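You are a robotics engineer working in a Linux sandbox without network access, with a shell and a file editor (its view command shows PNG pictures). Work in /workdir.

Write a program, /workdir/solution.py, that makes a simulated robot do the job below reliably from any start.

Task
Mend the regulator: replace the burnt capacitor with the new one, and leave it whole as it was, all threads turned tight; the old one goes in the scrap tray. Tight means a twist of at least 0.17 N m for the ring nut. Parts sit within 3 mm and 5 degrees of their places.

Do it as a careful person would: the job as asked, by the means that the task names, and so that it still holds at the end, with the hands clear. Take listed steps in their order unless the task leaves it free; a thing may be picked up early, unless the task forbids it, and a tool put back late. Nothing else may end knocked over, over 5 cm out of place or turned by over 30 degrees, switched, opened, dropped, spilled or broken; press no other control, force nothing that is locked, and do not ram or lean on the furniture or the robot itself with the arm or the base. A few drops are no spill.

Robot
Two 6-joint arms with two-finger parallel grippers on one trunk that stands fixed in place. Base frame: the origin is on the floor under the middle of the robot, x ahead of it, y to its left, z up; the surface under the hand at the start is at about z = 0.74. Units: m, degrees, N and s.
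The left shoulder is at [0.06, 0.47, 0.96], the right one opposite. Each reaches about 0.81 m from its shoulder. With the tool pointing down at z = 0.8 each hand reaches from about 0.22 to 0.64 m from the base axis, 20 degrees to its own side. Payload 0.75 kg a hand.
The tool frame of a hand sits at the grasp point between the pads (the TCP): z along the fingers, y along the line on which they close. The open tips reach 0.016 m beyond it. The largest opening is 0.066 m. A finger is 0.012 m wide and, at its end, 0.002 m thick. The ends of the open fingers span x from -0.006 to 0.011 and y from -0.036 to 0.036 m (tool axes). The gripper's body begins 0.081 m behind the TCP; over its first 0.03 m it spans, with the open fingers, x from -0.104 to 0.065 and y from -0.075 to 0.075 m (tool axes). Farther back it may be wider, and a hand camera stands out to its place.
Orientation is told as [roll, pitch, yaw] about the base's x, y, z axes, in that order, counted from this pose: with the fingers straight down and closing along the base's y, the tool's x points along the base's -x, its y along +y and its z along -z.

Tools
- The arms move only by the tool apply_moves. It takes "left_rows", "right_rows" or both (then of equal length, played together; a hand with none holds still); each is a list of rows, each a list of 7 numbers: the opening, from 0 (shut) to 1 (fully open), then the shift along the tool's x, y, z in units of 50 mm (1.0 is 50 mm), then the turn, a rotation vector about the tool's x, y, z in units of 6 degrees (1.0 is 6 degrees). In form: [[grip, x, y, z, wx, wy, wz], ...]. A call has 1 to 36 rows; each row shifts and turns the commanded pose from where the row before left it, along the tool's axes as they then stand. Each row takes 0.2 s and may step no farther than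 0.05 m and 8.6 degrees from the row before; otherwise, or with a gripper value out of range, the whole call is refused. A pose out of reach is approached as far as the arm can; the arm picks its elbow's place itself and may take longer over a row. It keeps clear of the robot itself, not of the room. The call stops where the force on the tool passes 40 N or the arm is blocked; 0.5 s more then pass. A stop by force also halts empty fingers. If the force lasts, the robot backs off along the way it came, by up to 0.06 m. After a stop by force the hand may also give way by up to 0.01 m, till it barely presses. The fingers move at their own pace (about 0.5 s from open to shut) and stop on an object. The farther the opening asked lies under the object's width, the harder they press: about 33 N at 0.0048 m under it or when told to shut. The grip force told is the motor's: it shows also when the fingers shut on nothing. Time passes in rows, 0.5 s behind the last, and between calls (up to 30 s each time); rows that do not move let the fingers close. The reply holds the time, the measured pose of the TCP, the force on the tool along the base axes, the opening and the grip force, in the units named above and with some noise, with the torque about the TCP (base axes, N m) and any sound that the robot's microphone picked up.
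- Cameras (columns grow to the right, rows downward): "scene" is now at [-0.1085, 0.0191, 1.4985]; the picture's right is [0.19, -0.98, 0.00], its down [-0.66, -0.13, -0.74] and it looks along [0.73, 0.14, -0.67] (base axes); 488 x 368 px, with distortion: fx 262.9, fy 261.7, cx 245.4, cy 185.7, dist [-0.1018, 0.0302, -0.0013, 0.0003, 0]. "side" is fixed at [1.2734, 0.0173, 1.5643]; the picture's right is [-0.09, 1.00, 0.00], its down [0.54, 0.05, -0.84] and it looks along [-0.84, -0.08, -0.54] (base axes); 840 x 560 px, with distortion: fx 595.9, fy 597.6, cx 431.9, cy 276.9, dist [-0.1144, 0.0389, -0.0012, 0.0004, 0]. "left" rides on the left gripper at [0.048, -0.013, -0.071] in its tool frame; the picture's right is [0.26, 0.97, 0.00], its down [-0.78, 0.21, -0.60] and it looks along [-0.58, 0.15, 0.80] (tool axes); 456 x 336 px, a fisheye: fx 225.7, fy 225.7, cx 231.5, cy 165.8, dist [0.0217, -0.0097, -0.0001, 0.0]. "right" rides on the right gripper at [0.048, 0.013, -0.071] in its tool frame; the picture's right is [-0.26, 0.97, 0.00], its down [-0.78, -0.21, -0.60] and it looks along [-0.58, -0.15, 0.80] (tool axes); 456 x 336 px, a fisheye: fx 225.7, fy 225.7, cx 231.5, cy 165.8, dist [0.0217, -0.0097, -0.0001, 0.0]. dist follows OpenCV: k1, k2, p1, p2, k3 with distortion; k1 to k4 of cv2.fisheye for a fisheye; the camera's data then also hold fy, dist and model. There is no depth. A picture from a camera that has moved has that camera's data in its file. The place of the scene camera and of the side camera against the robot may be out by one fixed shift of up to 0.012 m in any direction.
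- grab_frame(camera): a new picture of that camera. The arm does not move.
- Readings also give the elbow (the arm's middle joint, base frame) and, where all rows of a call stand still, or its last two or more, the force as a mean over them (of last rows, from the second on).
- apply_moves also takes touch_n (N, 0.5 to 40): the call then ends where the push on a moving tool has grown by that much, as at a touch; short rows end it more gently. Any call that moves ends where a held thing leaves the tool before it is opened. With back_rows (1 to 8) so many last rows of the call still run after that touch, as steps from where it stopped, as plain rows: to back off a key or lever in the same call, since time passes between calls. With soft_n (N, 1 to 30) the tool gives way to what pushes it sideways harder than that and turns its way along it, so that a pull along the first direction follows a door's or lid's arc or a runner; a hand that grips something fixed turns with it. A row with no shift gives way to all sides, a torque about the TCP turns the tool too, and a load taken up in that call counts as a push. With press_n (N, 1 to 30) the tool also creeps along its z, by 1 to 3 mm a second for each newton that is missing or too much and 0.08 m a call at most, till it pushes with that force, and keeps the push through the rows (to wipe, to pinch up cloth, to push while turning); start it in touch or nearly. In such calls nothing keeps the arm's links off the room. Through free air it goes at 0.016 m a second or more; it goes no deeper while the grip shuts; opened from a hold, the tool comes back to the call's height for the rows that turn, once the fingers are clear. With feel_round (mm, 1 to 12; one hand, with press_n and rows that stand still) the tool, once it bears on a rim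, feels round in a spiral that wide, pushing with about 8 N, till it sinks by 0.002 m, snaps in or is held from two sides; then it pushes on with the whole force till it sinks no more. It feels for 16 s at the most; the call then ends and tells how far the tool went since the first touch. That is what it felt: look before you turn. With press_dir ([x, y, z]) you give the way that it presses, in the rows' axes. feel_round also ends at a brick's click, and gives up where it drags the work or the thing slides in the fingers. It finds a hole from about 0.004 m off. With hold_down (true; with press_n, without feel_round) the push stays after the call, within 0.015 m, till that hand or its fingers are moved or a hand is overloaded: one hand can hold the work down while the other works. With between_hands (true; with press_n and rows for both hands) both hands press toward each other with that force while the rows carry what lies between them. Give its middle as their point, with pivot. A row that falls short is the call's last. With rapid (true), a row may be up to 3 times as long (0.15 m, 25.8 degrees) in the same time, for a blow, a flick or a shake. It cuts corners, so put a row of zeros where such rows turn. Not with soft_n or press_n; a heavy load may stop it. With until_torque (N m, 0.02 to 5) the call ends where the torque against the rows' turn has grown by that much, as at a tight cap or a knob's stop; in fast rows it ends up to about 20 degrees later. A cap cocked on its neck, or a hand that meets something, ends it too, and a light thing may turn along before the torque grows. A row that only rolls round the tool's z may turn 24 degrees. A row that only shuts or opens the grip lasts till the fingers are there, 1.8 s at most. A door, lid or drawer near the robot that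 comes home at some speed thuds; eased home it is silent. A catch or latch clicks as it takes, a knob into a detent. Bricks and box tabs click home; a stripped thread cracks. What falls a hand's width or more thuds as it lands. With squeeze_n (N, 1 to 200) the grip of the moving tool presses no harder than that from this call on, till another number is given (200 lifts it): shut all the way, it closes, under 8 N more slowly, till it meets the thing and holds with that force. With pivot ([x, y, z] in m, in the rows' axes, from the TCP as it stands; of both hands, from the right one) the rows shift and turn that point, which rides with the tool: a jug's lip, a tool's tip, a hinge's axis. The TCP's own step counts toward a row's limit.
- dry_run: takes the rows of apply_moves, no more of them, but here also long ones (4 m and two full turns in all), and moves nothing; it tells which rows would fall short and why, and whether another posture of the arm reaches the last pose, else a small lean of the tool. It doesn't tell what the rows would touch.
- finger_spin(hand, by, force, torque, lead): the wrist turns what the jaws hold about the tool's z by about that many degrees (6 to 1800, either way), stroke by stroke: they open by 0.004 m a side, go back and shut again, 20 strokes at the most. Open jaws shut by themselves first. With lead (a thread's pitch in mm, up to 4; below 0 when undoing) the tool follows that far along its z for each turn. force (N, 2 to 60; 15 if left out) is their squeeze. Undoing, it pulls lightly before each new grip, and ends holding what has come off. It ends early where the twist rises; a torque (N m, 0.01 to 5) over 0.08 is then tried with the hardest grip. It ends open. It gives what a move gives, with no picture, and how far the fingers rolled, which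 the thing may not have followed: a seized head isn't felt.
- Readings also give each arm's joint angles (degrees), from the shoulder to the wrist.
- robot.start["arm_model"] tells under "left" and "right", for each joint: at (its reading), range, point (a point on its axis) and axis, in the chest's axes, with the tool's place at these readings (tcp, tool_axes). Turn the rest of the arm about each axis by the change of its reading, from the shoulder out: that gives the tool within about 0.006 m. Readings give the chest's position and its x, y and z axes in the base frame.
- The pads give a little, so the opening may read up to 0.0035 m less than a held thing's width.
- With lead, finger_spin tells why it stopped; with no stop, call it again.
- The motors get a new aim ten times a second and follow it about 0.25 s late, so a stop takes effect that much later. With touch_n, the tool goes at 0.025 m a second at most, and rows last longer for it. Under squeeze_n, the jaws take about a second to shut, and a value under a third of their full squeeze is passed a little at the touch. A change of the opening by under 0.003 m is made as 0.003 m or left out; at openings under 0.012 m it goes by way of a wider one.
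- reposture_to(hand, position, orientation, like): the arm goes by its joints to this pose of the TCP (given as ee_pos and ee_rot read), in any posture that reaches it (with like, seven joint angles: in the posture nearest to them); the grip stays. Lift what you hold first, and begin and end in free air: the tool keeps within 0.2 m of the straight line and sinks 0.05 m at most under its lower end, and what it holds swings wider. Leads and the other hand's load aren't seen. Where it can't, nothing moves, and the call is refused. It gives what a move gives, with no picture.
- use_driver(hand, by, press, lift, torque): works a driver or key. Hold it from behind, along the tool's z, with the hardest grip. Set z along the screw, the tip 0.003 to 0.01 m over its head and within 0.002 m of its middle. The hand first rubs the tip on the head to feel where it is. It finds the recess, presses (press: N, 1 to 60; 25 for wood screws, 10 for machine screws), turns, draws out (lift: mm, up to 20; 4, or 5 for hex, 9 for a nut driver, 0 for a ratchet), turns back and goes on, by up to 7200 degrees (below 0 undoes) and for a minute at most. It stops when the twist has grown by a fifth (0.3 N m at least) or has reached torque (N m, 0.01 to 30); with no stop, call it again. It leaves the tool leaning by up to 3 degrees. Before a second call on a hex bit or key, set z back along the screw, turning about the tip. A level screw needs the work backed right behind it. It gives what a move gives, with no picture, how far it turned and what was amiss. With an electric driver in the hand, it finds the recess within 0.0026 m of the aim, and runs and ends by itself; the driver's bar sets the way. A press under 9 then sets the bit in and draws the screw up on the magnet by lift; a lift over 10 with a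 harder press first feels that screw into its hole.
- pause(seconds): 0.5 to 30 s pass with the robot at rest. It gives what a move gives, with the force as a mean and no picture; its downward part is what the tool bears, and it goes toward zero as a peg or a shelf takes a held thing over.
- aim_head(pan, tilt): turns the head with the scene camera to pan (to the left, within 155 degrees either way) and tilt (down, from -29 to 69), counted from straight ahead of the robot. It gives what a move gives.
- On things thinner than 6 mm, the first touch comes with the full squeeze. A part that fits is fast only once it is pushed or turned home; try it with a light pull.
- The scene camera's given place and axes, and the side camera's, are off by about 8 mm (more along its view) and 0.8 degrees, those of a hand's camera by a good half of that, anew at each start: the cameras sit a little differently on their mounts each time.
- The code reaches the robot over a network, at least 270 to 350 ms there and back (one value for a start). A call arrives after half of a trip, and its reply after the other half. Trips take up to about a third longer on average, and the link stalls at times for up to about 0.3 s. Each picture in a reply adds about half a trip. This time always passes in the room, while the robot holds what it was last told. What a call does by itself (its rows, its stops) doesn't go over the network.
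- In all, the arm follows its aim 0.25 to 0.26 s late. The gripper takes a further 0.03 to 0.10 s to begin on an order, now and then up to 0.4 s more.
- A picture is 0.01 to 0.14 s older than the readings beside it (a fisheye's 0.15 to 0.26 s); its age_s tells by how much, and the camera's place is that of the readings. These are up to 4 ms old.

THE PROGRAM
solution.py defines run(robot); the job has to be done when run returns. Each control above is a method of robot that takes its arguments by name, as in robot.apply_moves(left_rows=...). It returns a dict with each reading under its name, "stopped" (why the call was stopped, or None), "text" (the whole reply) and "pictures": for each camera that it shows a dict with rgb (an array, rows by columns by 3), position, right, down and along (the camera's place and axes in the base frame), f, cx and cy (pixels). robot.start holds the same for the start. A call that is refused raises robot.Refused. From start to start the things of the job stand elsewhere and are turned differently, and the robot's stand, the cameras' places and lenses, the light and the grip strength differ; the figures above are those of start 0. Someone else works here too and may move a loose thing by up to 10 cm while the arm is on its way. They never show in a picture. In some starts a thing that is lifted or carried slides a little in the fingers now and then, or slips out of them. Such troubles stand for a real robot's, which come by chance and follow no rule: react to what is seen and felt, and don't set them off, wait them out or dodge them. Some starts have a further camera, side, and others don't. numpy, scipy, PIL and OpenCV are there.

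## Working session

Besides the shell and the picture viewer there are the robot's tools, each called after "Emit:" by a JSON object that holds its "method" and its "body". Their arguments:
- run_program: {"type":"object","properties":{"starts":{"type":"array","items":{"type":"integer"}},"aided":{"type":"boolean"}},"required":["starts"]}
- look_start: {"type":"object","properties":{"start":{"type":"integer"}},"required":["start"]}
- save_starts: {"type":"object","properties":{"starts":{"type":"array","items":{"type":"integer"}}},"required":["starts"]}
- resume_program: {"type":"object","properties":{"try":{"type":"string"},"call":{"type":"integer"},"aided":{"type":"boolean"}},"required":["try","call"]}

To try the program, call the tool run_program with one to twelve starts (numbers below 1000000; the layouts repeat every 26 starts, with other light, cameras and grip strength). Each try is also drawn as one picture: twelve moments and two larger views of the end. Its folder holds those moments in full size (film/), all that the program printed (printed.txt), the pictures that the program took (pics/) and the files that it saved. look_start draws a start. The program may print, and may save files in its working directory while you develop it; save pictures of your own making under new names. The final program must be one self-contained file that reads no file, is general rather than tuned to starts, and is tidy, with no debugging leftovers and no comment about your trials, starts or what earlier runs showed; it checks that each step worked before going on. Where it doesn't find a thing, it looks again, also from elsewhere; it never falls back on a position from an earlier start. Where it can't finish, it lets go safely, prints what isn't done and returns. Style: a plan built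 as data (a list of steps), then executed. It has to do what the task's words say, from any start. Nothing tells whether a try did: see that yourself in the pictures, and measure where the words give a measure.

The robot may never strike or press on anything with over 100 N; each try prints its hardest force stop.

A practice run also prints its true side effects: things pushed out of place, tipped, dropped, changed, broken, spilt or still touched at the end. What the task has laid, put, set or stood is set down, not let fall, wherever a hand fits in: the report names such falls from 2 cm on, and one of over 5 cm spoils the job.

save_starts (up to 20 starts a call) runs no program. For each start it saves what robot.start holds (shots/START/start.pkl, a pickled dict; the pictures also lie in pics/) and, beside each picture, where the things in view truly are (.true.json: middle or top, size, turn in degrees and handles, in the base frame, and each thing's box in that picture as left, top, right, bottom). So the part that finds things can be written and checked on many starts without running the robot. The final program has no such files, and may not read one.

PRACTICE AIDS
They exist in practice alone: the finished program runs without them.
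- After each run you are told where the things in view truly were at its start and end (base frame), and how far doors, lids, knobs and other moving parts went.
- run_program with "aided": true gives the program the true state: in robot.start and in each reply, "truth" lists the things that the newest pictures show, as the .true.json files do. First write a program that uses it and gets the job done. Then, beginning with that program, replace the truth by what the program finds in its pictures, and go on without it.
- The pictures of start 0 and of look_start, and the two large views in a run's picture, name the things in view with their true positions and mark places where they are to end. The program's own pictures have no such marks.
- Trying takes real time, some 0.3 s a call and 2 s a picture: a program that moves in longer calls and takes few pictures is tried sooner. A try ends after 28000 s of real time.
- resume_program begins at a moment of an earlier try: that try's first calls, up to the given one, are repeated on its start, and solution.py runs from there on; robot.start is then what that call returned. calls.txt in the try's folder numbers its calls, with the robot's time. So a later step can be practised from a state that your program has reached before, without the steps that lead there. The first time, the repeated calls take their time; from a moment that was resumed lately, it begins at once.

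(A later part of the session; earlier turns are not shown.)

```bash
cd /workdir; ls dev; wc -l dev/{g1,v1,f1,m1,w1,b1,j1}.py; cat dev/j1.py
```

```text
b1.py
bak031
bak034
bak041
bak047
bundle.py
cams014.pkl
dbg.py
e1.py
e10.py
e11.py
e12.py
e13.py
e14.py
e2.py
e3.py
e4.py
e5.py
e6.py
e7.py
e8.py
e9.py
f.sh
f1.py
fin.sh
final048.py
fing.pkl
fing.py
g.sh
g1.py
h.sh
harness.py
inject.txt
j1.py
kin0.py
lib0.py
lib1.py
lock
m1.py
mk.sh
mont.py
off.py
rep.py
show.py
sub.py
t1.py
t10.py
t11.py
t12.py
t13.py
t14.py
t2.py
t20.py
t21.py
t22.py
t23.py
t24.py
t25.py
t26.py
t27.py
t3.py
t30.py
t31.py
t32.py
t33.py
t34.py
t35.py
t36.py
t37.py
t38.py
t39.py
t4.py
t40.py
t41.pkl
t41.py
t42.py
t43.py
t44.py
t45.py
t46.py
t47.py
t48.py
t49.py
t5.py
t50.py
t51.py
t52.py
t53.py
t54.py
t55.py
t56.py
t57.pkl
t57.py
t57a.pkl
t58.py
t6.py
t7.py
t8.py
t9.py
trk0.py
true028.pkl
v1.py
vis0.py
w1.py
x0.py
x1.py
x2.py
x3.py
x4.py
x5.py
x6.py
x7.py
  106 dev/g1.py
  319 dev/v1.py
   59 dev/f1.py
  191 dev/m1.py
  127 dev/w1.py
  228 dev/b1.py
  604 dev/j1.py
 1634 total


# ---------------------------------------------------------------- the job

TIP = 16 * MM
PITCH, THREAD, TIGHT = 1.5, 9.0, 0.17
STROKE = (-12, 130)  # yaws of the hand against the regulator; farther round, its motor would meet the other hand
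LANDING = {'new capacitor': 5, 'cover': 20, 'nut': 9, 'knob': 9}
LIFTS = {'knob': (28, 0.002), 'nut': (24, 0.004), 'cover': (62, 0.006), 'burnt capacitor': (28, 0.002), 'new capacitor': (28, 0.002)}
PUSHES = {'new capacitor': (2, 6, 11, 16, 22), 'cover': (2, 3, 5), 'nut': (2,), 'knob': (2, 6, 11, 16, 22)}
SPOTS = {'regulator': (0.315, -0.02), 'knob': (0.295, -0.145), 'nut': (0.295, -0.2), 'cover': (0.295, -0.3),
         'left': (0.43, 0.16), 'right': (0.43, -0.16)}
PARKED = {'left': standing(0.30, 0.38, 0.98, 45) @ DOWN, 'right': standing(0.30, -0.32, 0.98, -45) @ DOWN}
SIDES = ('right', 'left')
SIDESTEPS = (0.0, 1.3, -1.3)


def grasp(height, yaw=0.0, tilt=0.0, x=0.0, pad=1.0):
    """A pose of the tool in a thing's axes: the point of the finger tips at pad (mm along the tool's x) lies
    at x and height (mm), and the tool leans back by tilt, with its camera on top."""
    return shift(x * MM, 0, height * MM) @ turn('z', yaw) @ turn('y', tilt) @ DOWN @ shift(-pad * MM, 0, -TIP)


def by_its_sides(height):
    return [(side, grasp(height, yaw, tilt, 3)) for tilt in (10, 25) for side in SIDES[::-1] for yaw in (180, 0)]


# The ways to take each thing, as (hand, grasp), the best first.
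GRASPS = {
    'regulator': by_its_sides(18), 'open regulator': by_its_sides(4),
    'knob': [('right', grasp(3.5, yaw, 15, pad=2)) for yaw in (0, 45, 90)],
    'nut': [('right', grasp(2, yaw)) for yaw in range(0, 360, 45)],
    'cover': [('right', grasp(15, yaw)) for yaw in (0, 180)],
    'capacitor': [(side, grasp(22, yaw, tilt, pad=4)) for tilt in (35, 42) for side in SIDES for yaw in (0, 180)],
    'lying capacitor': [(side, inv(LYING) @ grasp(4, yaw, tilt, pad=3)) for tilt in (0, 30) for side in SIDES for yaw in (0, 180)],
    'upturned capacitor': [(side, inv(UPTURNED) @ grasp(13, yaw, 40, pad=4)) for side in SIDES for yaw in (0, 180)],
}
# Grasps that only serve to fetch a part from an awkward place.
SPARE_GRASPS = {
    'knob': [('right', grasp(3.5, yaw, 20, pad=2)) for yaw in range(0, 360, 45)],
    'nut': [('right', grasp(2, yaw, 20, pad=2)) for yaw in range(0, 360, 45)],
    'cover': [('right', shift(z=17 * MM) @ turn('x', roll) @ grasp(0, yaw)) for roll in (9, -9, 16, -16) for yaw in (0, 180)],
}
# Where the left hand pins the regulator down while a part is worked on, and from where it watches the cover go on.
HOLDS = {'knob': grasp(42, 180, 48, 2, -1), 'nut': grasp(42, 180, 48, -48, -1), 'capacitor': grasp(14, 180, 48, -45, -1)}
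WATCH = grasp(60, 180, 55, -95, -1)


def kind(thing):
    return thing.name.split()[-1]


class Trouble(Exception):
    """A step didn't work out."""


class Job:
    """The steps of the job. Each starts from what is known, so that it can be run again after some trouble."""

    def __init__(self, robot):
        self.link = Link(robot)
        self.left, self.right = self.link.hands
        self.bench = Bench(self.link)
        self.regulator = self.bench['regulator']
        self.home = self.workplace = self.lost = None
        self.misses, self.snapped = 0, set()

    # ---- moving

    def other(self, hand):
        return self.left if hand is self.right else self.right

    def fits(self, hand, thing):
        return -4.5 * MM < hand.width - thing.size[1] < max(2 * MM, 0.07 * thing.size[1])

    def check(self, hand, stopped=None):
        """Makes sure that a move wasn't stopped and that what was held still is."""
        thing = self.bench.held(hand)
        if thing and stopped:
            self.link.call('pause', seconds=0.5)
        if thing and not self.fits(hand, thing):
            scrapped = thing.name == 'burnt capacitor' and self.bench['tray'].covers(thing.hull).all()
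            self.bench.drop(thing, thing.pose)
            thing.seat, self.lost = (None, None) if scrapped else (thing.seat, (hand, thing))
            raise Trouble(f'the {thing.name} slipped out of the fingers')
        if stopped:
            raise Trouble(f'the {hand.side} hand was stopped: {stopped}')

    def headroom(self, pose, points, margin, but=None):
        """How far some points of a tool at a pose stay above all that is within a margin of them."""
        points = apply(pose, points)
        return (points[:, 2] - self.bench.heights(points, margin, but)).min()

    def travel(self, hand, pose, mm=None, **options):
        """Goes to a pose over the top of whatever stands on the way, and there corrects to within mm."""
        here, held, way = hand.pose, self.bench.held(hand), []
        if np.linalg.norm(pose[:2, 3] - here[:2, 3]) > 0.025 or gap(here, pose)[1] > 20:
            way = [here, hand.halfway(pose), pose]
            points = np.vstack([gripper_points(OPENING), *([apply(inv(here), held.hull)] if held else [])])
            track = [here] + line(way[0], way[1], 0.02) + line(way[1], way[2], 0.02)
            z = max(p[2, 3] - self.headroom(p, points, 0.035) for p in track) + (0.022 if held else 0.015)
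            way = [shift(z=max(0, z - p[2, 3])) @ p for p in way]
        self.check(hand, hand.move(*way, pose, **options))
        if mm and gap(hand.pose, pose)[0] > mm * MM:
            self.check(hand, hand.settle(pose, mm, **options))

    def rise(self, hand, mm, step=0.01):
        self.check(hand, hand.move(up(hand.pose, mm), step=step))

    def park(self, hand):
        """Takes a hand out of the way, after it has set down what it holds."""
        if self.bench.held(hand):
            self.lay_aside(self.bench.held(hand))
        if gap(hand.pose, PARKED[hand.side])[0] > 0.03:
            self.rise(hand, 25)
            self.travel(hand, PARKED[hand.side], grip=1.0)

    # ---- looking

    def sight(self, hand, thing, where, views):
        """Looks at a thing from poses behind and above where() (both in mm), and makes sure that it is still there."""
        was = thing.pose
        if not hand.grip and not self.bench.held(hand):
            self.rise(hand, 22)
        for back, height in views:
            self.travel(hand, up(where() @ shift(z=-back * MM), height), grip=None if self.bench.held(hand) else 1.0)
            if not self.bench.look(hand, thing):
                self.lost = hand, thing
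                raise Trouble(f'the {thing.name} is not where it was')
            dist, angle = gap(was, thing.pose)
            if dist > 0.035 or angle > 15:
                raise Trouble(f'the {thing.name} has been moved')

    def locate(self, hand, thing):
        """Looks for a lost thing: on its own seat, if it was lost there, then all around from several sides."""
        bench, pose, grip = self.bench, thing.pose, None if self.bench.held(hand) else 1.0
        seat = self.regulator.pose @ SEATS.get(thing.name, shift(1.0))
        if np.linalg.norm(seat[:2, 3] - pose[:2, 3]) < 0.02:
            self.travel(hand, up(seat @ grasp(0, 0 if hand is self.right else 180, 15), 75), grip=grip)
            enough = SEEN if thing.host else SURE
            bench.seat(thing)
            if bench.inspect(hand, thing) > enough and (thing.seat - SEATS[thing.name])[2, 3] > -0.002:
                return
            bench.drop(thing, pose)
        ray = (pose[:3, 3] - hand.arm.shoulder)[:2]
        for back, side, height in ((0.03, 0, 0.13), (0.12, 0.07, 0.17), (0.12, -0.07, 0.17), (-0.06, 0, 0.17)):
            view = standing(*hand.arm.shoulder[:2], TABLE_TOP + height, np.degrees(np.arctan2(ray[1], ray[0])))
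            view = view @ shift(min(np.linalg.norm(ray) - back, 0.52), side) @ DOWN
            if gap(view, self.other(hand).pose)[0] < 0.28:
                self.park(self.other(hand))
            self.travel(hand, view, grip=grip)
            if bench.look(hand, thing, 0.2):
                return
        raise Trouble(f'the {thing.name} was not found')

    # ---- taking and leaving

    def spots(self, thing, wish):
        """Free and level places for a thing that is turned as the regulator is, the nearest to a wish first."""
        ground = np.mgrid[-1:1:5j, -1:1:5j, 0:1].reshape(3, -1).T * thing.size / 2
        for move in sorted(np.mgrid[-3:4, -8:9].reshape(2, -1).T * 0.01, key=np.linalg.norm):
            pose = standing(*(wish + move), self.bench.level(np.r_[wish + move, 0]), -90)
            points = apply(pose, ground)
            if (self.bench.heights(points, 0.018, thing) < pose[2, 3] + MM).all() and (self.bench.level(points) == pose[2, 3]).all():
                yield pose

    def spot(self, thing):
        pose = next(self.spots(thing, SPOTS[thing.name]), None)
        if pose is None:
            raise Trouble(f'there is no room for the {thing.name}')
        return pose

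    def leeway(self, thing, tool):
        """By how many mm the fingers of a tool at a pose can open beyond a thing without meeting another, if at all."""
        room = lambda mm: self.headroom(tool, gripper_points(thing.size[1] + mm * MM), mm * MM / 5, thing.root)
        return next((mm for mm in (18, 12, 8) if room(mm) > 0), None)

    def choose(self, thing, pose, grasps, goals):
        """The least strain with which a free hand can take a thing from a pose to one of some goals, that hand and its grasp."""
        options = []
        for rank, (side, grip) in enumerate(grasps):
            hand = getattr(self, side)
            if not self.bench.held(hand) and (pose @ grip)[2, 2] < -0.5:
                cramped = {18: 0.0, 12: 0.03, 8: 0.06, None: 0.5}[self.leeway(thing, pose @ grip)]
                strain = max(0.96, hand.strain(pose @ grip), min(hand.strain(goal @ grip) for goal in goals))
                options.append((strain + cramped + 0.0003 * rank, hand, grip))
        return min((option for option in options if option[0] <= 1.1), key=lambda option: option[0], default=(np.inf, None, None))

    def reach(self, hand, thing, grip):
        """Brings the open fingers round a thing."""
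        where = lambda: thing.pose @ grip
        top = (thing.hull[:, 2].max() - apply(where(), [0, 0, TIP])[2]) / MM
        self.sight(hand, thing.root, where, ((40, top + 15), (0, max(top, 15) + 8)))
        opening = min(1.0, (thing.size[1] + (self.leeway(thing, where()) or 8) * MM) / OPENING)
        if opening == 1.0:
            self.travel(hand, up(where(), top + 6), 1.2)
        self.travel(hand, where(), 1.2, step=0.01, grip=opening)

    def shut_on(self, hand, thing):
        hand.fingers(0)
        if not self.fits(hand, thing):
            self.lost = (hand, thing) if thing.host else None
            raise Trouble(f'the fingers missed the {thing.name}')

    def grab(self, hand, thing):
        self.shut_on(hand, thing)
        thing.put(thing.pose, hand)
        thing.seat[1, 3] -= apply(thing.seat, apply(inv(thing.seat), TIP * UP) * UP)[1]

    def take(self, thing, grasps, goals):
        """Picks up a loose thing so that it can be brought to one of some goals."""
        _, hand, grip = self.choose(thing, thing.pose, grasps, goals)
        if hand is None:
            self.lost = self.right if thing.pose[1, 3] < 0 else self.left, thing
            raise Trouble(f'no hand can take the {thing.name} where it lies')
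        if gap(thing.pose, self.other(hand).pose)[0] < 0.26:
            self.park(self.other(hand))
        self.reach(hand, thing, grip)
        if thing is self.regulator and self.home is None:
            self.home = hand, hand.q, inv(hand.arm.forward(hand.q + hand.skew)) @ thing.pose
        self.grab(hand, thing)
        self.rise(hand, 18, step=0.005)

    def easiest(self, thing, goals):
        return min(goals, key=lambda goal: thing.host.strain(goal @ inv(thing.seat)))

    def release(self, hand, mm=30, ease=True):
        if ease:
            hand.ease()
        hand.fingers(hand.width + 0.014)
        self.rise(hand, mm)

    def set_down(self, thing, goal, mm=2.5):
        """Lowers a held thing till it rests at the pose goal(), and lets go."""
        hand = thing.host
        self.travel(hand, up(goal() @ inv(thing.seat), 25))
        self.bench.look(hand, self.bench['board'], 0)
        pose = goal()
        where = pose @ inv(thing.seat)
        self.travel(hand, up(where, 10), mm)
        self.check(hand, hand.move(up(where, -3), step=0.004))
        if abs(thing.pose[2, 3] - pose[2, 3]) > 0.008:
            raise Trouble(f'the {thing.name} did not come down where it should')
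        self.bench.place(thing, slid(pose, thing.pose), 2, 2)
        self.release(hand, ease=thing is not self.regulator)

    def steady(self, hold):
        """The left hand pins the regulator to the table with the tips of its shut fingers."""
        hand, where = self.left, lambda: self.regulator.pose @ hold
        if hand.grip or gap(hand.pose, where())[0] > 0.007:
            self.sight(hand, self.regulator, where, ((0, 45),))
            self.travel(hand, up(where(), 15), grip=0.0)
            self.travel(hand, up(where(), 5), 1.5, step=0.005)
        self.check(hand, hand.move(where(), push=-10 * UP))

    # ---- the nut

    def nut_pose(self, yaw):
        return self.bench['nut'].pose @ grasp(2, yaw)

    def grip_nut(self, yaw, look):
        """Takes a new grip on the nut, with the hand at a yaw against the regulator.
        The camera sees the regulator well only from the far end of a stroke."""
        hand, was = self.right, self.regulator.pose
        now = wrap(yaw_of(inv(was) @ hand.pose @ DOWN) - 60) + 60
        if not hand.grip:
            hand.ease()
            hand.fingers(0.037)
        seen = not (look and now > 100 > yaw) or self.bench.look(hand, self.regulator, 0.02)
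        if abs(now - yaw) > 8:
            self.check(hand, hand.roll(now - yaw))
        if look and yaw > 100:
            seen = self.bench.look(hand, self.regulator, 0.02)
        if not seen or gap(was, self.regulator.pose)[1] > 8:
            raise Trouble('the regulator did not stay in place')
        self.check(hand, hand.settle(self.nut_pose(yaw), 1.5))
< truncated lines 398-405 >
...    return height

    def unscrew(self):
        hand, (near, far) = self.right, STROKE
        for stroke in range(int((THREAD - self.wind(0)) / PITCH * 360 / (far - near)) + 3):
            self.grip_nut(near, stroke % 4 == 1)
            self.check(hand, hand.roll(near - far))
            self.wind(far - near)
        self.grip_nut(0, False)

    def screw(self):
        """Runs the nut down stroke by stroke, then tightens it."""
        hand, (near, far), idle, margin = self.right, STROKE, [0.05], 0.04
        for stroke in range(24):
            snug = hand.roll(far - near, 20 if self.wind(0) > 1.2 else 8, until_torque=0.08)
            height = self.wind(wrap(yaw_of(inv(self.regulator.pose) @ hand.pose @ DOWN) - 60) + 60 - far)
            if not snug:
                idle.append(hand.torque[2])
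            self.grip_nut(far, stroke % 2 == 0 or snug)
            if snug:
                self.steady(HOLDS['nut'])
                twist = self.tighten() - np.clip(np.mean(idle), 0.02, 0.08)
                if twist > TIGHT + margin:
                    if height > 2.5:
                        self.release(hand)
                        self.detach(self.bench['nut'])
                        raise Trouble('the nut has jammed on its way down')
                    return self.wind(-720)
                margin = min(margin, 0.0 if twist > TIGHT / 2 else 0.04)
                self.wind(-60)
                self.grip_nut(far, True)
        raise Trouble('the nut does not come tight')

    def tighten(self):
        """Turns on in small steps till the torque is well above what is asked, or the fingers slip. Gives that torque."""
        hand, torques = self.right, []
        for _ in range(10):
            self.check(hand, hand.roll(6))
            if not self.fits(hand, self.bench['nut']):
                return 0.0
            torques.append(hand.torque[2])
            if len(torques) > 3 and np.mean(torques[-4:]) > TIGHT + 0.13:
                break
        return np.mean(torques[-4:])

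    # ---- getting hold of the parts

    def detach(self, part):
        """Takes a part off the regulator, with the right hand."""
        hand = self.right
        if kind(part) in HOLDS:
            self.steady(HOLDS[kind(part)])
        else:
            self.park(self.left)
        self.reach(hand, part, GRASPS[kind(part)][0][1])
        if part.name == 'nut':
            self.unscrew()
        self.grab(hand, part)
        low, (mm, step) = hand.pose, LIFTS[part.name]
        stopped = hand.move(up(low, mm), step=step)
        popped, risen = 'pop' in self.link.heard, gap(low, hand.pose)[0] > mm * MM / 2
        self.check(hand)
        left_behind = self.bench.look(hand, self.regulator, 0) or part.name == 'cover'
        if stopped or not risen or not (popped or left_behind):
            hand.move(low, step=0.004)
            self.bench.seat(part, (THREAD - PITCH) * (part.name == 'nut'))
            raise Trouble(f'the {part.name} has not come free')

    def beds(self, part, wish, suits):
        """A few free poses near a wish for a capacitor to lie in, of those that suit."""
        spots = itertools.islice(self.spots(part, wish), 0, None, 9)
        poses = (spot @ turn('z', yaw) @ LYING for spot in spots for yaw in range(0, 360, 30))
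        poses = list(itertools.islice(filter(suits, poses), 6))
        if not poses:
            raise Trouble(f'there is no room for the {part.name}')
        return poses

    def turn_about(self, part, goals):
        """Lays a capacitor that has fallen over so that a hand can take it by its top end."""
        if tilt_of(part.pose) > 135:
            self.take(part, GRASPS['upturned capacitor'], [part.pose])
            self.lay_aside(part)
            if self.choose(part, part.pose, GRASPS['capacitor'], goals)[0] < 1:
                return
        beds = self.beds(part, part.pose[:2, 3], lambda pose: self.choose(part, pose, GRASPS['capacitor'], goals)[0] < 1)
        self.take(part, GRASPS['lying capacitor'], beds)
        self.set_down(part, lambda: self.easiest(part, beds))

    def lay_aside(self, thing):
        """Sets a held thing down on a free place; a capacitor, which can't stand, on its side."""
        hand = thing.host
        if kind(thing) != 'capacitor':
            return self.set_down(thing, lambda: self.spot(thing))
        if (LYING @ inv(thing.seat))[2, 2] > 0:
            thing.seat = thing.seat @ turn('z', 180)
        beds = self.beds(thing, np.array(SPOTS[hand.side]), lambda pose: hand.strain(pose @ inv(thing.seat)) < 1)
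        thing.rest = LYING
        self.set_down(thing, lambda: self.easiest(thing, beds))

    def seats(self, part):
        """The poses in which a part sits rightly on the regulator."""
        yaws = {'capacitor': (0, 180), 'nut': range(0, 360, 45)}.get(kind(part), (0,))
        return [self.regulator.pose @ SEATS[part.name] @ turn('z', yaw) for yaw in yaws]

    def in_tray(self, part):
        """Poses in which a part rests on the tray's floor."""
        middle = self.bench['tray'].pose[:3, 3] + 4 * MM * UP
        return [standing(*middle - 0.015 * unit((middle - hand.arm.shoulder) * [1, 1, 0]), yaw) @ part.rest
                for hand in self.link.hands for yaw in range(-180, 180, 10)]

    # ---- the steps

    def survey(self):
        """Finds the things with the head's camera."""
        bench, names = self.bench, ('board', 'regulator', 'tray', 'new capacitor')
        for hand in (self.right, self.left):
            self.park(hand)
        for pan, tilt in ((12, 50), (0, 44), (25, 56)):
            self.link.call('aim_head', pan=pan, tilt=tilt)
            pic, board = bench.picture(None), bench['board']
            for thing in (bench[name] for name in names):
                if thing.seat is None and (thing is board or board.seat is not None):
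                    middle, level = (np.array([0.55, 0.1]), TABLE_TOP) if thing is board else (board.pose[:2, 3], BOARD_TOP)
                    score, pose, rest = bench.search(pic, pic.told, thing, middle, 0.33, None, [level])
                    if score > SURE:
                        bench.place(thing, pose, 6, 3)
                        thing.rest = rest
            missing = [name for name in names if bench[name].seat is None]
            if not missing:
                return bench.doubt(bench.loose(), on_surface(13, 0.01))
        raise Trouble('not found: ' + ', '.join(missing))

    def carry(self, goal, mm):
        thing = self.regulator
        if thing.host is None:
            whole = self.bench['knob'].host is thing
            self.take(thing, GRASPS['regulator' if whole else 'open regulator'], [goal()])
        self.set_down(thing, goal, mm)

    def bring(self):
        """Stands the regulator on the table, where both hands can work on it."""
        thing = self.regulator
        if self.workplace is None or thing.host or (np.array(gap(thing.pose, self.workplace)) > (0.03, 12)).any():
            self.carry(lambda: self.spot(thing), 2.5)
            self.workplace = thing.pose

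    def remove(self, name):
        """Takes a part off and lays it aside, or in the tray if it is the burnt one."""
        part, burnt = self.bench[name], name == 'burnt capacitor'
        goals = lambda: self.in_tray(part) if burnt else [self.spot(part)]
        if part.seat is None:
            return
        if part.host is self.regulator:
            self.bring()
            self.detach(part)
        elif part.host is None:
            self.take(part, GRASPS['lying capacitor'] + GRASPS['upturned capacitor'] if burnt else GRASPS[name], goals())
        if burnt:
            self.sight(part.host, self.bench['tray'], lambda: self.easiest(part, goals()) @ inv(part.seat), ((0, 60),))
        self.set_down(part, lambda: self.easiest(part, goals()))
        if burnt:
            part.seat = None

    def refit(self, name):
        """Puts a part in its place on the regulator. If it doesn't go home, it is tried a little to either side, then taken anew."""
        part, bench = self.bench[name], self.bench
        self.bring()
        if self.misses == len(SIDESTEPS):
            self.misses = 0
            if part.host in self.link.hands:
                self.lay_aside(part)
        if part.host is self.regulator:
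            if name == 'nut' or part in self.snapped:
                return self.straighten(part) if name == 'knob' else None
            self.detach(part)
        elif part.host is None:
            strain = self.choose(part, part.pose, GRASPS[kind(part)], self.seats(part))[0]
            if kind(part) == 'capacitor' and strain > 1:
                self.turn_about(part, self.seats(part))
            elif strain > 1.025:
                self.take(part, GRASPS[name] + SPARE_GRASPS[name], [self.spot(part)])
                self.lay_aside(part)
            self.take(part, GRASPS[kind(part)], self.seats(part))
        hand = part.host
        yaw = yaw_of(inv(self.regulator.pose) @ self.easiest(part, self.seats(part)))
        where = lambda: self.regulator.pose @ SEATS[name] @ shift(SIDESTEPS[self.misses] * MM) @ turn('z', yaw) @ inv(part.seat)
        landing = LANDING[name]
        if name == 'cover':
            self.sight(self.left, self.regulator, lambda: self.regulator.pose @ WATCH, ((0, 0),))
            self.travel(hand, up(where(), 45))
            bench.check_grip(bench.picture(hand), hand)
            for height in (45, 30):
                self.travel(hand, up(where(), height), 2.0)
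                bench.look(self.left, self.regulator, 0)
        elif name == 'nut':
            self.steady(HOLDS['nut'])
            yaw = STROKE[1] - yaw_of(inv(part.seat) @ DOWN)
            self.sight(hand, self.regulator, where, ((0, landing + 45), (0, landing + 18)))
        else:
            self.park(self.other(hand))
            self.sight(hand, self.regulator, where, ((0, landing + 45), (0, landing + 15)))
        if name == 'nut':
            self.travel(hand, up(where(), 25), 1.2)
        self.travel(hand, up(where(), landing + 5), 0.8, step=0.003)
        if not self.press(hand, part, where):
            self.misses += 1
            raise Trouble(f'the {name} does not go home')
        self.misses = 0
        bench.seat(part, THREAD * (name == 'nut'))
        if name != 'nut':
            self.release(hand, 45)
        if name in ('cover', 'knob'):
            self.approve(hand, part)

    def fasten(self):
        """Screws the nut down tight."""
        hand, nut = self.right, self.bench['nut']
        if nut.host is not self.regulator:
            self.refit('nut')
        elif hand.grip or not self.fits(hand, nut):
            self.bring()
            self.steady(HOLDS['nut'])
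            self.reach(hand, nut, grasp(2, STROKE[1]))
            self.shut_on(hand, nut)
        self.screw()
        self.release(hand, 45)

    def press(self, hand, part, where):
        """Pushes a held part down onto its seat with rising force, till it snaps home or lies on it. Tells if it does."""
        depth, heights = THREAD * MM * (part.name == 'nut'), []
        for force in PUSHES[part.name]:
            goal = where()
            goal[2, 3] = hand.pose[2, 3] + np.clip(goal[2, 3] + depth - hand.pose[2, 3], -0.009, 0)
            self.check(hand, hand.move(goal, step=0.002, push=-force * UP))
            if 'snap' in self.link.heard:
                self.snapped.add(part)
                return True
            heights.append(hand.pose[2, 3] - where()[2, 3])
            if force > 10 and (heights[-1] > 0.0038 or kind(part) == 'capacitor' and heights[0] - heights[-1] < 0.0012):
                return False
        if part.name == 'cover':
            self.bench.look(self.left, self.regulator, 0)
        return hand.pose[2, 3] - where()[2, 3] - depth < {'cover': 0.006, 'nut': 0.008}.get(part.name, -1)

    def straighten(self, knob):
        """Turns a knob that sits awry till it points as it did."""
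        hand = self.right
        self.steady(HOLDS['knob'])
        self.reach(hand, knob, GRASPS['knob'][0][1])
        self.shut_on(hand, knob)
        centre = inv(hand.pose) @ knob.pose
        self.check(hand, hand.move(knob.pose @ turn('z', -yaw_of(knob.seat)) @ inv(centre)))
        self.bench.seat(knob)
        self.release(hand, 45)
        self.approve(hand, knob)

    def approve(self, hand, part):
        """Makes sure by a picture that a part sits in its place."""
        seen = self.bench.inspect(hand, part) > SURE
        miss = between(SEATS[part.name], part.seat)
        if seen and (abs(miss[5]) > np.radians(3.5) if part.name == 'knob' else miss[2] > 0.004):
            raise Trouble(f'the {part.name} sits awry')
        self.bench.seat(part)
        if not seen:
            raise Trouble(f'the {part.name} is not seen in its place')

    def replace(self):
        """Puts the regulator back where it was. That place is kept as the joint angles with which it was first taken."""
        if self.regulator.host is None:
            self.park(self.right)
        hand, q, seat = self.home
        self.carry(lambda: slid(standing(0, 0, BOARD_TOP, -90), hand.arm.forward(q + hand.skew) @ seat), 1.0)

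    def withdraw(self):
        for hand in self.link.hands:
            self.park(hand)

    # ---- trouble

    def recover(self):
        """Lifts the hands clear of the work, and finds again what was lost."""
        for hand in (self.right, self.left):
            if not hand.grip and hand.width > 0.005 and not self.bench.held(hand):
                self.release(hand)
            elif self.headroom(hand.pose, gripper_points(hand.width), 0.01) < 0.01:
                self.rise(hand, 30)
        if self.lost:
            self.locate(*self.lost)
            self.lost = None

    def attempt(self, step, *arguments, tries=10, seconds=600):
        """Runs a step till it has worked, or the tries or the time are used up. Tells if it has worked."""
        end = self.link.time + seconds
        for again in itertools.takewhile(lambda _: self.link.time < end, range(tries)):
            try:
                if again:
                    self.recover()
                getattr(self, step)(*arguments)
                return True
            except (Trouble, self.link.robot.Refused) as trouble:
                print(f'{" ".join((step, *arguments))}: {trouble}')
        return False


PLAN = [
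    ('survey',), ('bring',),
    ('remove', 'knob'), ('remove', 'nut'), ('remove', 'cover'), ('remove', 'burnt capacitor'),
    ('refit', 'new capacitor'), ('refit', 'cover'), ('refit', 'nut'), ('fasten',), ('refit', 'knob'),
    ('replace',), ('withdraw',),
]


def run(robot):
    job = Job(robot)
    for done, step in enumerate(PLAN):
        if not job.attempt(*step):
            job.lost = None
            job.attempt('withdraw', tries=3)
            print('Not done: ' + ', '.join(' '.join(step) for step in PLAN[done:]))
            return
    print('The regulator is mended.')
```

```bash
cd /workdir; sed -n 250,275p dev/j1.py; cat dev/b1.py
```

```text
        if hand.grip or gap(hand.pose, where())[0] > 0.007:
            self.sight(hand, self.regulator, where, ((0, 45),))
            self.travel(hand, up(where(), 15), grip=0.0)
            self.travel(hand, up(where(), 5), 1.5, step=0.005)
        self.check(hand, hand.move(where(), push=-10 * UP))

    # ---- the nut

    def nut_pose(self, yaw):
        return self.bench['nut'].pose @ grasp(2, yaw)

    def grip_nut(self, yaw, look):
        """Takes a new grip on the nut, with the hand at a yaw against the regulator.
        The camera sees the regulator well only from the far end of a stroke."""
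        hand, was = self.right, self.regulator.pose
        now = wrap(yaw_of(inv(was) @ hand.pose @ DOWN) - 60) + 60
        if not hand.grip:
            hand.ease()
            hand.fingers(0.037)
        seen = not (look and now > 100 > yaw) or self.bench.look(hand, self.regulator, 0.02)
        if abs(now - yaw) > 8:
            self.check(hand, hand.roll(now - yaw))
        if look and yaw > 100:
            seen = self.bench.look(hand, self.regulator, 0.02)
        if not seen or gap(was, self.regulator.pose)[1] > 8:
            raise Trouble('the regulator did not stay in place')


# ---------------------------------------------------------------- keeping track of the things

SEEN, SURE, FIRM, LEGIBLE = 0.3, 0.45, 0.55, 0.6
NEAR, FAR = (9, 6, 4, 3, 2, 2), (22, 14, 9, 5, 3, 2, 2)
JOLTS = [shift(0, 0.004), shift(0, -0.004), shift(0.004), shift(-0.004)]  # free a fit that has taken an edge for its neighbour
FIXED, PLAY = spread(0.01, 0.01), spread(1.2, 0.35)
# What may happen to a held thing: how far it sinks (mm), give or take (mm, degrees), and how much better that has to fit.
GRIP_CHANGES = [(0, 1.2, 0.3, NEAR, 0), (5, 1.2, 1, NEAR, 0.11), (0, 5, 0.3, FAR, 0.16), (0, 5, 10, FAR, 0.2)]
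SPIN = {'knob': 6}  # degrees by which a round thing may turn between the pads
SKEW = np.radians([0.6, 0.7, 0.9, 2.5, 1.8, 4.5])


def on_surface(mm, degrees):
    return spread((mm, mm, 0.01), (0.01, 0.01, degrees))


def printed(thing, rest):
    """Whether a thing that rests in this way shows the new capacitor's print on top."""
    return thing.name == 'new capacitor' and 45 < tilt_of(rest) < 135


class Bench:
    """What is known of the things and of the arms' errors: a Kalman filter that is fed with pictures."""

    def __init__(self, link):
        self.link, self.latest = link, None
        self.things = {name: Thing(name) for name in SHAPES}
        self.slots = {item: slice(6 * i, 6 * i + 6) for i, item in enumerate(link.hands + list(self.things.values()))}
        self.cov = variance(*[SKEW] * len(link.hands), *[FIXED] * len(self.things))
        self['table'].put(shift(z=TABLE_TOP))
        for name in ('cover', 'nut', 'knob', 'burnt capacitor'):
            self.seat(self[name])

    def __getitem__(self, name):
        return self.things[name]

    def seat(self, part, mm=0.0):
        part.host, part.seat, part.rest = self['regulator'], up(SEATS[part.name], mm), UPRIGHT

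    def place(self, thing, pose, mm, degrees):
        """Notes that a thing rests at a pose, give or take."""
        slot = self.slots[thing]
        thing.put(pose)
        self.cov[slot, :] = self.cov[:, slot] = 0
        self.cov[slot, slot] = variance(on_surface(mm, degrees))

    def drop(self, thing, pose):
        """Notes that a thing may have fallen from a pose."""
        self.place(thing, slid(standing(*pose[:2, 3], self.level(pose[:3, 3]), -90) @ thing.rest, pose), 10, 10)
        thing.fallen = True

    def doubt(self, things, sigma):
        """Notes that some things may all be off by one and the same nudge."""
        for a, b in itertools.product(things, things):
            self.cov[self.slots[a], self.slots[b]] += variance(sigma)

    def whole(self, thing):
        """The shapes of a thing and of all that sits on it."""
        return thing.shapes + [Placed(s, t.seat) for t in self.things.values() if t.host is thing for s in t.shapes]

    def held(self, hand):
        return next((t for t in self.things.values() if t.host is hand), None)

    def loose(self):
        return [t for t in self.things.values() if t.host is None and t.seat is not None and t.name != 'table']

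    def scene(self, viewer, without=()):
        """All that is known to be there, as a camera on the viewer (a hand or None) would see it."""
        things = [t for t in self.things.values() if t.root is t and t.seat is not None and t not in without]
        return ([(self.whole(t), t.pose) for t in things]
                + [(gripper_shapes(h.width), h.pose) for h in self.link.hands if h is not viewer])

    def level(self, points):
        """The height of the board or the table under some points."""
        on_board = self['board'].seat is not None and self['board'].covers(points)
        return np.where(on_board, BOARD_TOP, TABLE_TOP)

    def heights(self, points, margin, but=None):
        """The top of whatever stands within a margin of each of some points."""
        top, loose = np.full(np.shape(points)[:-1], TABLE_TOP), self.loose()
        for t in self.things.values():
            if t.root in loose and t.root is not but:
                top = np.where(t.covers(points, margin), np.maximum(top, t.hull[:, 2].max()), top)
        return top

    def free(self, points, margin, but):
        """Which points keep a margin from the loose things and from the board's edge."""
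        return self.heights(points, margin, but) < self.level(points) + MM

    def picture(self, hand):
        camera = hand.side if hand else 'scene'
        pic = Picture(self.link.call('grab_frame', camera=camera)['pictures'][camera])
        return without_fingers(pic, hand.mount, hand.width) if hand else pic

    def search(self, pic, camera, thing, point, radius, viewer=None, levels=(BOARD_TOP, TABLE_TOP)):
        """The best agreement that a thing reaches anywhere within a radius of a point, its pose there and the way it rests."""
        shapes, backdrop = self.whole(thing), self.scene(viewer, [thing])
        ground = [(t.shapes, t.pose) for t in (self['table'], self['board']) if t.seat is not None and t is not thing]
        others = [t for t in self.things.values() if t.root is not thing and t.name not in ('table', 'board')]
        known = [t.hull for t in others if t.root.seat is not None]
        known += [apply(h.pose, corners(b.lo, b.hi)) for h in self.link.hands if h is not viewer for b in gripper_shapes(h.width)]
        unknown = pic.hiding(apply(inv(camera), hull) for hull in known)
        best, most = (0.0, None, None), 0.0
        for z, (rest, swing) in itertools.product(levels, RESTS[thing.name][:None if viewer else 1]):
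            start = standing(*point[:2], z, -90) @ rest
            allowed = lambda p: (thing.name == 'board') | (self.level(p) == z) & self.free(p, 0.003, thing)
            in_holder = viewer and thing.name == 'new capacitor' and tilt_of(rest) < 45
            if in_holder and tilt_of(thing.rest) > 45 or rest is UPTURNED and not thing.fallen:
                continue
            for rough, pose in scan(unknown, camera, shapes, start, 0.02 if in_holder else radius, swing, ground, allowed):
                fit, eye = Fit(shapes, pose), Fit(None, camera)
                refine(pic, eye, np.eye(4), [fit], variance(spread((0.01, 0.01, 4), 0.6), on_surface(10, 10)), backdrop, (5, 3, 2))
                score = min(1.5 * rough, agreement(pic, eye.pose, shapes, fit.pose, backdrop + [(shapes, fit.pose)]))
                if viewer and printed(thing, rest):
                    likeness, fit.pose = read_print(pic, eye.pose, fit.pose)
                    score = likeness * (likeness > LEGIBLE)
                pose = slid(pose, camera @ inv(eye.pose) @ fit.pose)
                core = apply(pose, corners(thing.size * [-0.35, -0.35, 0.15], thing.size * [0.35, 0.35, 0.85]))
                if rough * score > most and (thing.name == 'board' or self.heights(core, 0, thing).max() < z + MM):
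                    best, most = (score, pose, rest), rough * score
        return best

    def prior(self, hand, things):
        """How the poses of a hand and of some things hang on the filter's state, and their covariance."""
        H = np.zeros((6 + 6 * len(things), len(self.cov)))
        H[:6, self.slots[hand]] = hand.arm.chain(hand.q + hand.skew)[1]
        for k, thing in enumerate(things, 1):
            H[6 * k:6 * k + 6, self.slots[thing]] = np.eye(6) * (thing.host is None)
        return H, H @ self.cov @ H.T + variance(PLAY, *[spread(3, 2) if t.host else FIXED for t in things])

    def align(self, pic, hand, start, reaches, moves=None):
        """Fits the hand and the things in its view to a picture: each seen thing's agreement, the fits and their covariance.
        The fit sets out from a start of the hand, and with some things moved in their own axes."""
        carried = [self.held(h) for h in self.link.hands if h is not hand and self.held(h)]
        near = [t for t in self.loose() + carried if t.name == 'board' or gap(t.pose, hand.pose)[0] < 0.35]
        while True:
            tool, fits = Fit(None, hand.arm.forward(hand.q + hand.skew)), [Fit(self.whole(t), t.pose) for t in near]
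            tool.pose, backdrop = start, self.scene(hand, near)
            for thing, fit in zip(near, fits):
                fit.pose = fit.pose @ (moves or {}).get(thing, np.eye(4))
            cov = refine(pic, tool, hand.mount, fits, self.prior(hand, near)[1], backdrop, reaches)
            scene = backdrop + [(f.shapes, f.pose) for f in fits]
            scores = {t: agreement(pic, tool.pose @ hand.mount, f.shapes, f.pose, scene) for t, f in zip(near, fits)}
            if all(score >= SEEN for score in scores.values()):
                return scores, [tool] + fits, cov
            near = [t for t in near if scores[t] >= SEEN]

    def learn(self, hand, things, fits, cov):
        """Takes the outcome of a fit into the filter."""
        H, prior = self.prior(hand, things)
        gain = self.cov @ H.T @ np.linalg.inv(prior)
        change = gain @ np.concatenate([between(f.prior, f.pose) for f in fits])
        self.cov -= gain @ (prior - cov) @ gain.T
        for h in self.link.hands:
            h.skew, h.offset = h.skew + change[self.slots[h]], h.offset + change[self.slots[h]]
        for thing in self.loose():
            thing.put(nudged(thing.pose, change[self.slots[thing]]))
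        hand.offset, hand.looked = hand.arm.solve(fits[0].pose, hand.q + hand.skew) - hand.q, True
        for thing, fit in zip(things, fits[1:]):
            thing.put(fit.pose, thing.host)

    def check_grip(self, pic, hand):
        """Finds how the held thing sits in the fingers, where it may have slid, swung or turned."""
        thing = self.held(hand)
        by_its_top = thing.name == 'new capacitor' and tilt_of(thing.seat) > 132
        shapes, back = TOP_FACE if by_its_top else self.whole(thing), inv(hand.pose)
        spin = thing.seat[:3, 2] * np.radians(SPIN.get(thing.name, 0))
        backdrop, tries = [(s, back @ pose) for s, pose in self.scene(hand, [thing])], []
        for sunk, mm, degrees, reaches, handicap in GRIP_CHANGES:
            fit, cov = Fit(shapes, back @ up(thing.pose, -sunk)), variance(FIXED, spread((mm, 0.3, mm), (0.3, degrees, 0.1)))
            cov[-3:, -3:] += np.outer(spin, spin)
            refine(pic, Fit(None, np.eye(4)), hand.mount, [fit], cov, backdrop, reaches)
            tries.append((agreement(pic, hand.mount, shapes, fit.pose, backdrop + [(shapes, fit.pose)]) - handicap, fit.pose))
        score, seat = max(tries, key=lambda t: t[0])
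        if score >= SEEN:
            thing.seat = seat
        return score

    def look(self, hand, target, radius=0.13, wary=False):
        """Takes a picture with a hand's camera and corrects the places of the hand and of the things.
        A target that isn't plainly where it was, or any if wary, is sought within a radius. Tells if it was seen."""
        self.latest = pic = self.picture(hand)
        if self.held(hand):
            self.check_grip(pic, hand)
        self.doubt([hand], np.radians([0.02] * 6))
        for thing in self.loose():
            self.doubt([thing], on_surface(*[0.05 if thing.name == 'board' else 1.5 if thing is target else 0.3] * 2))
        starts, reaches = [hand.pose], NEAR if hand.looked else FAR
        if not hand.looked:
            found = self.search(pic, hand.pose @ hand.mount, target, target.pose[:3, 3], 0.06, hand)[1]
            starts += [] if found is None else [target.pose @ inv(found) @ hand.pose]
        scores, fits, cov = max((self.align(pic, hand, s, reaches) for s in starts), key=lambda a: sum(a[0].values()))
        if target.name == 'regulator' and scores.get(target, 0) < FIRM:
            again = max((self.align(pic, hand, hand.pose, NEAR, {target: move}) for move in JOLTS), key=lambda a: a[0].get(target, 0))
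            if again[0].get(target, 0) > max(SURE, scores.get(target, 0) + 0.05):
                scores, fits, cov = again
        plain = scores.get(target, 0) > SURE + (-0.07 if target.name in ('regulator', 'board', 'tray') else 0.1)
        if radius and (wary or not plain):
            score, pose, rest = self.search(pic, fits[0].pose @ hand.mount, target, target.pose[:3, 3], radius, hand)
            moved = pose is not None and (gap(pose, target.pose)[0] > 0.02 or rest is not target.rest)
            if score > max(SURE if moved else SEEN, scores.get(target, 0)) + 0.05:
                self.place(target, pose, 8, 5)
                target.rest = rest
                scores, fits, cov = self.align(pic, hand, fits[0].pose, reaches)
        if scores:
            self.learn(hand, list(scores), fits, cov)
        if target in scores and printed(target, target.rest):
            likeness, pose = read_print(pic, hand.pose @ hand.mount, target.pose)
            if likeness > LEGIBLE and gap(pose, target.pose)[0] > 0.004:
                self.place(target, pose, 3, 3)
        return target in scores

    def inspect(self, hand, part):
        """Finds how a part sits on the regulator. Gives its agreement with the picture."""
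        regulator, seat = part.host, part.seat
        self.look(hand, regulator, 0.02, True)
        part.host, part.seat = None, None
        backdrop, camera, tries = self.scene(hand), hand.pose @ hand.mount, []
        for mm in (0, 8):
            fit, cov = Fit(part.shapes, regulator.pose @ up(seat, mm)), variance(FIXED, spread((1, 1, 3), (0.5, 0.5, 10)))
            refine(self.latest, Fit(None, camera), np.eye(4), [fit], cov, backdrop, NEAR)
            score = agreement(self.latest, camera, fit.shapes, fit.pose, backdrop + [(fit.shapes, fit.pose)])
            tries.append((score - 0.01 * mm, fit.pose))
        score, pose = max(tries, key=lambda t: t[0])
        part.put(pose, regulator)
        return score
```

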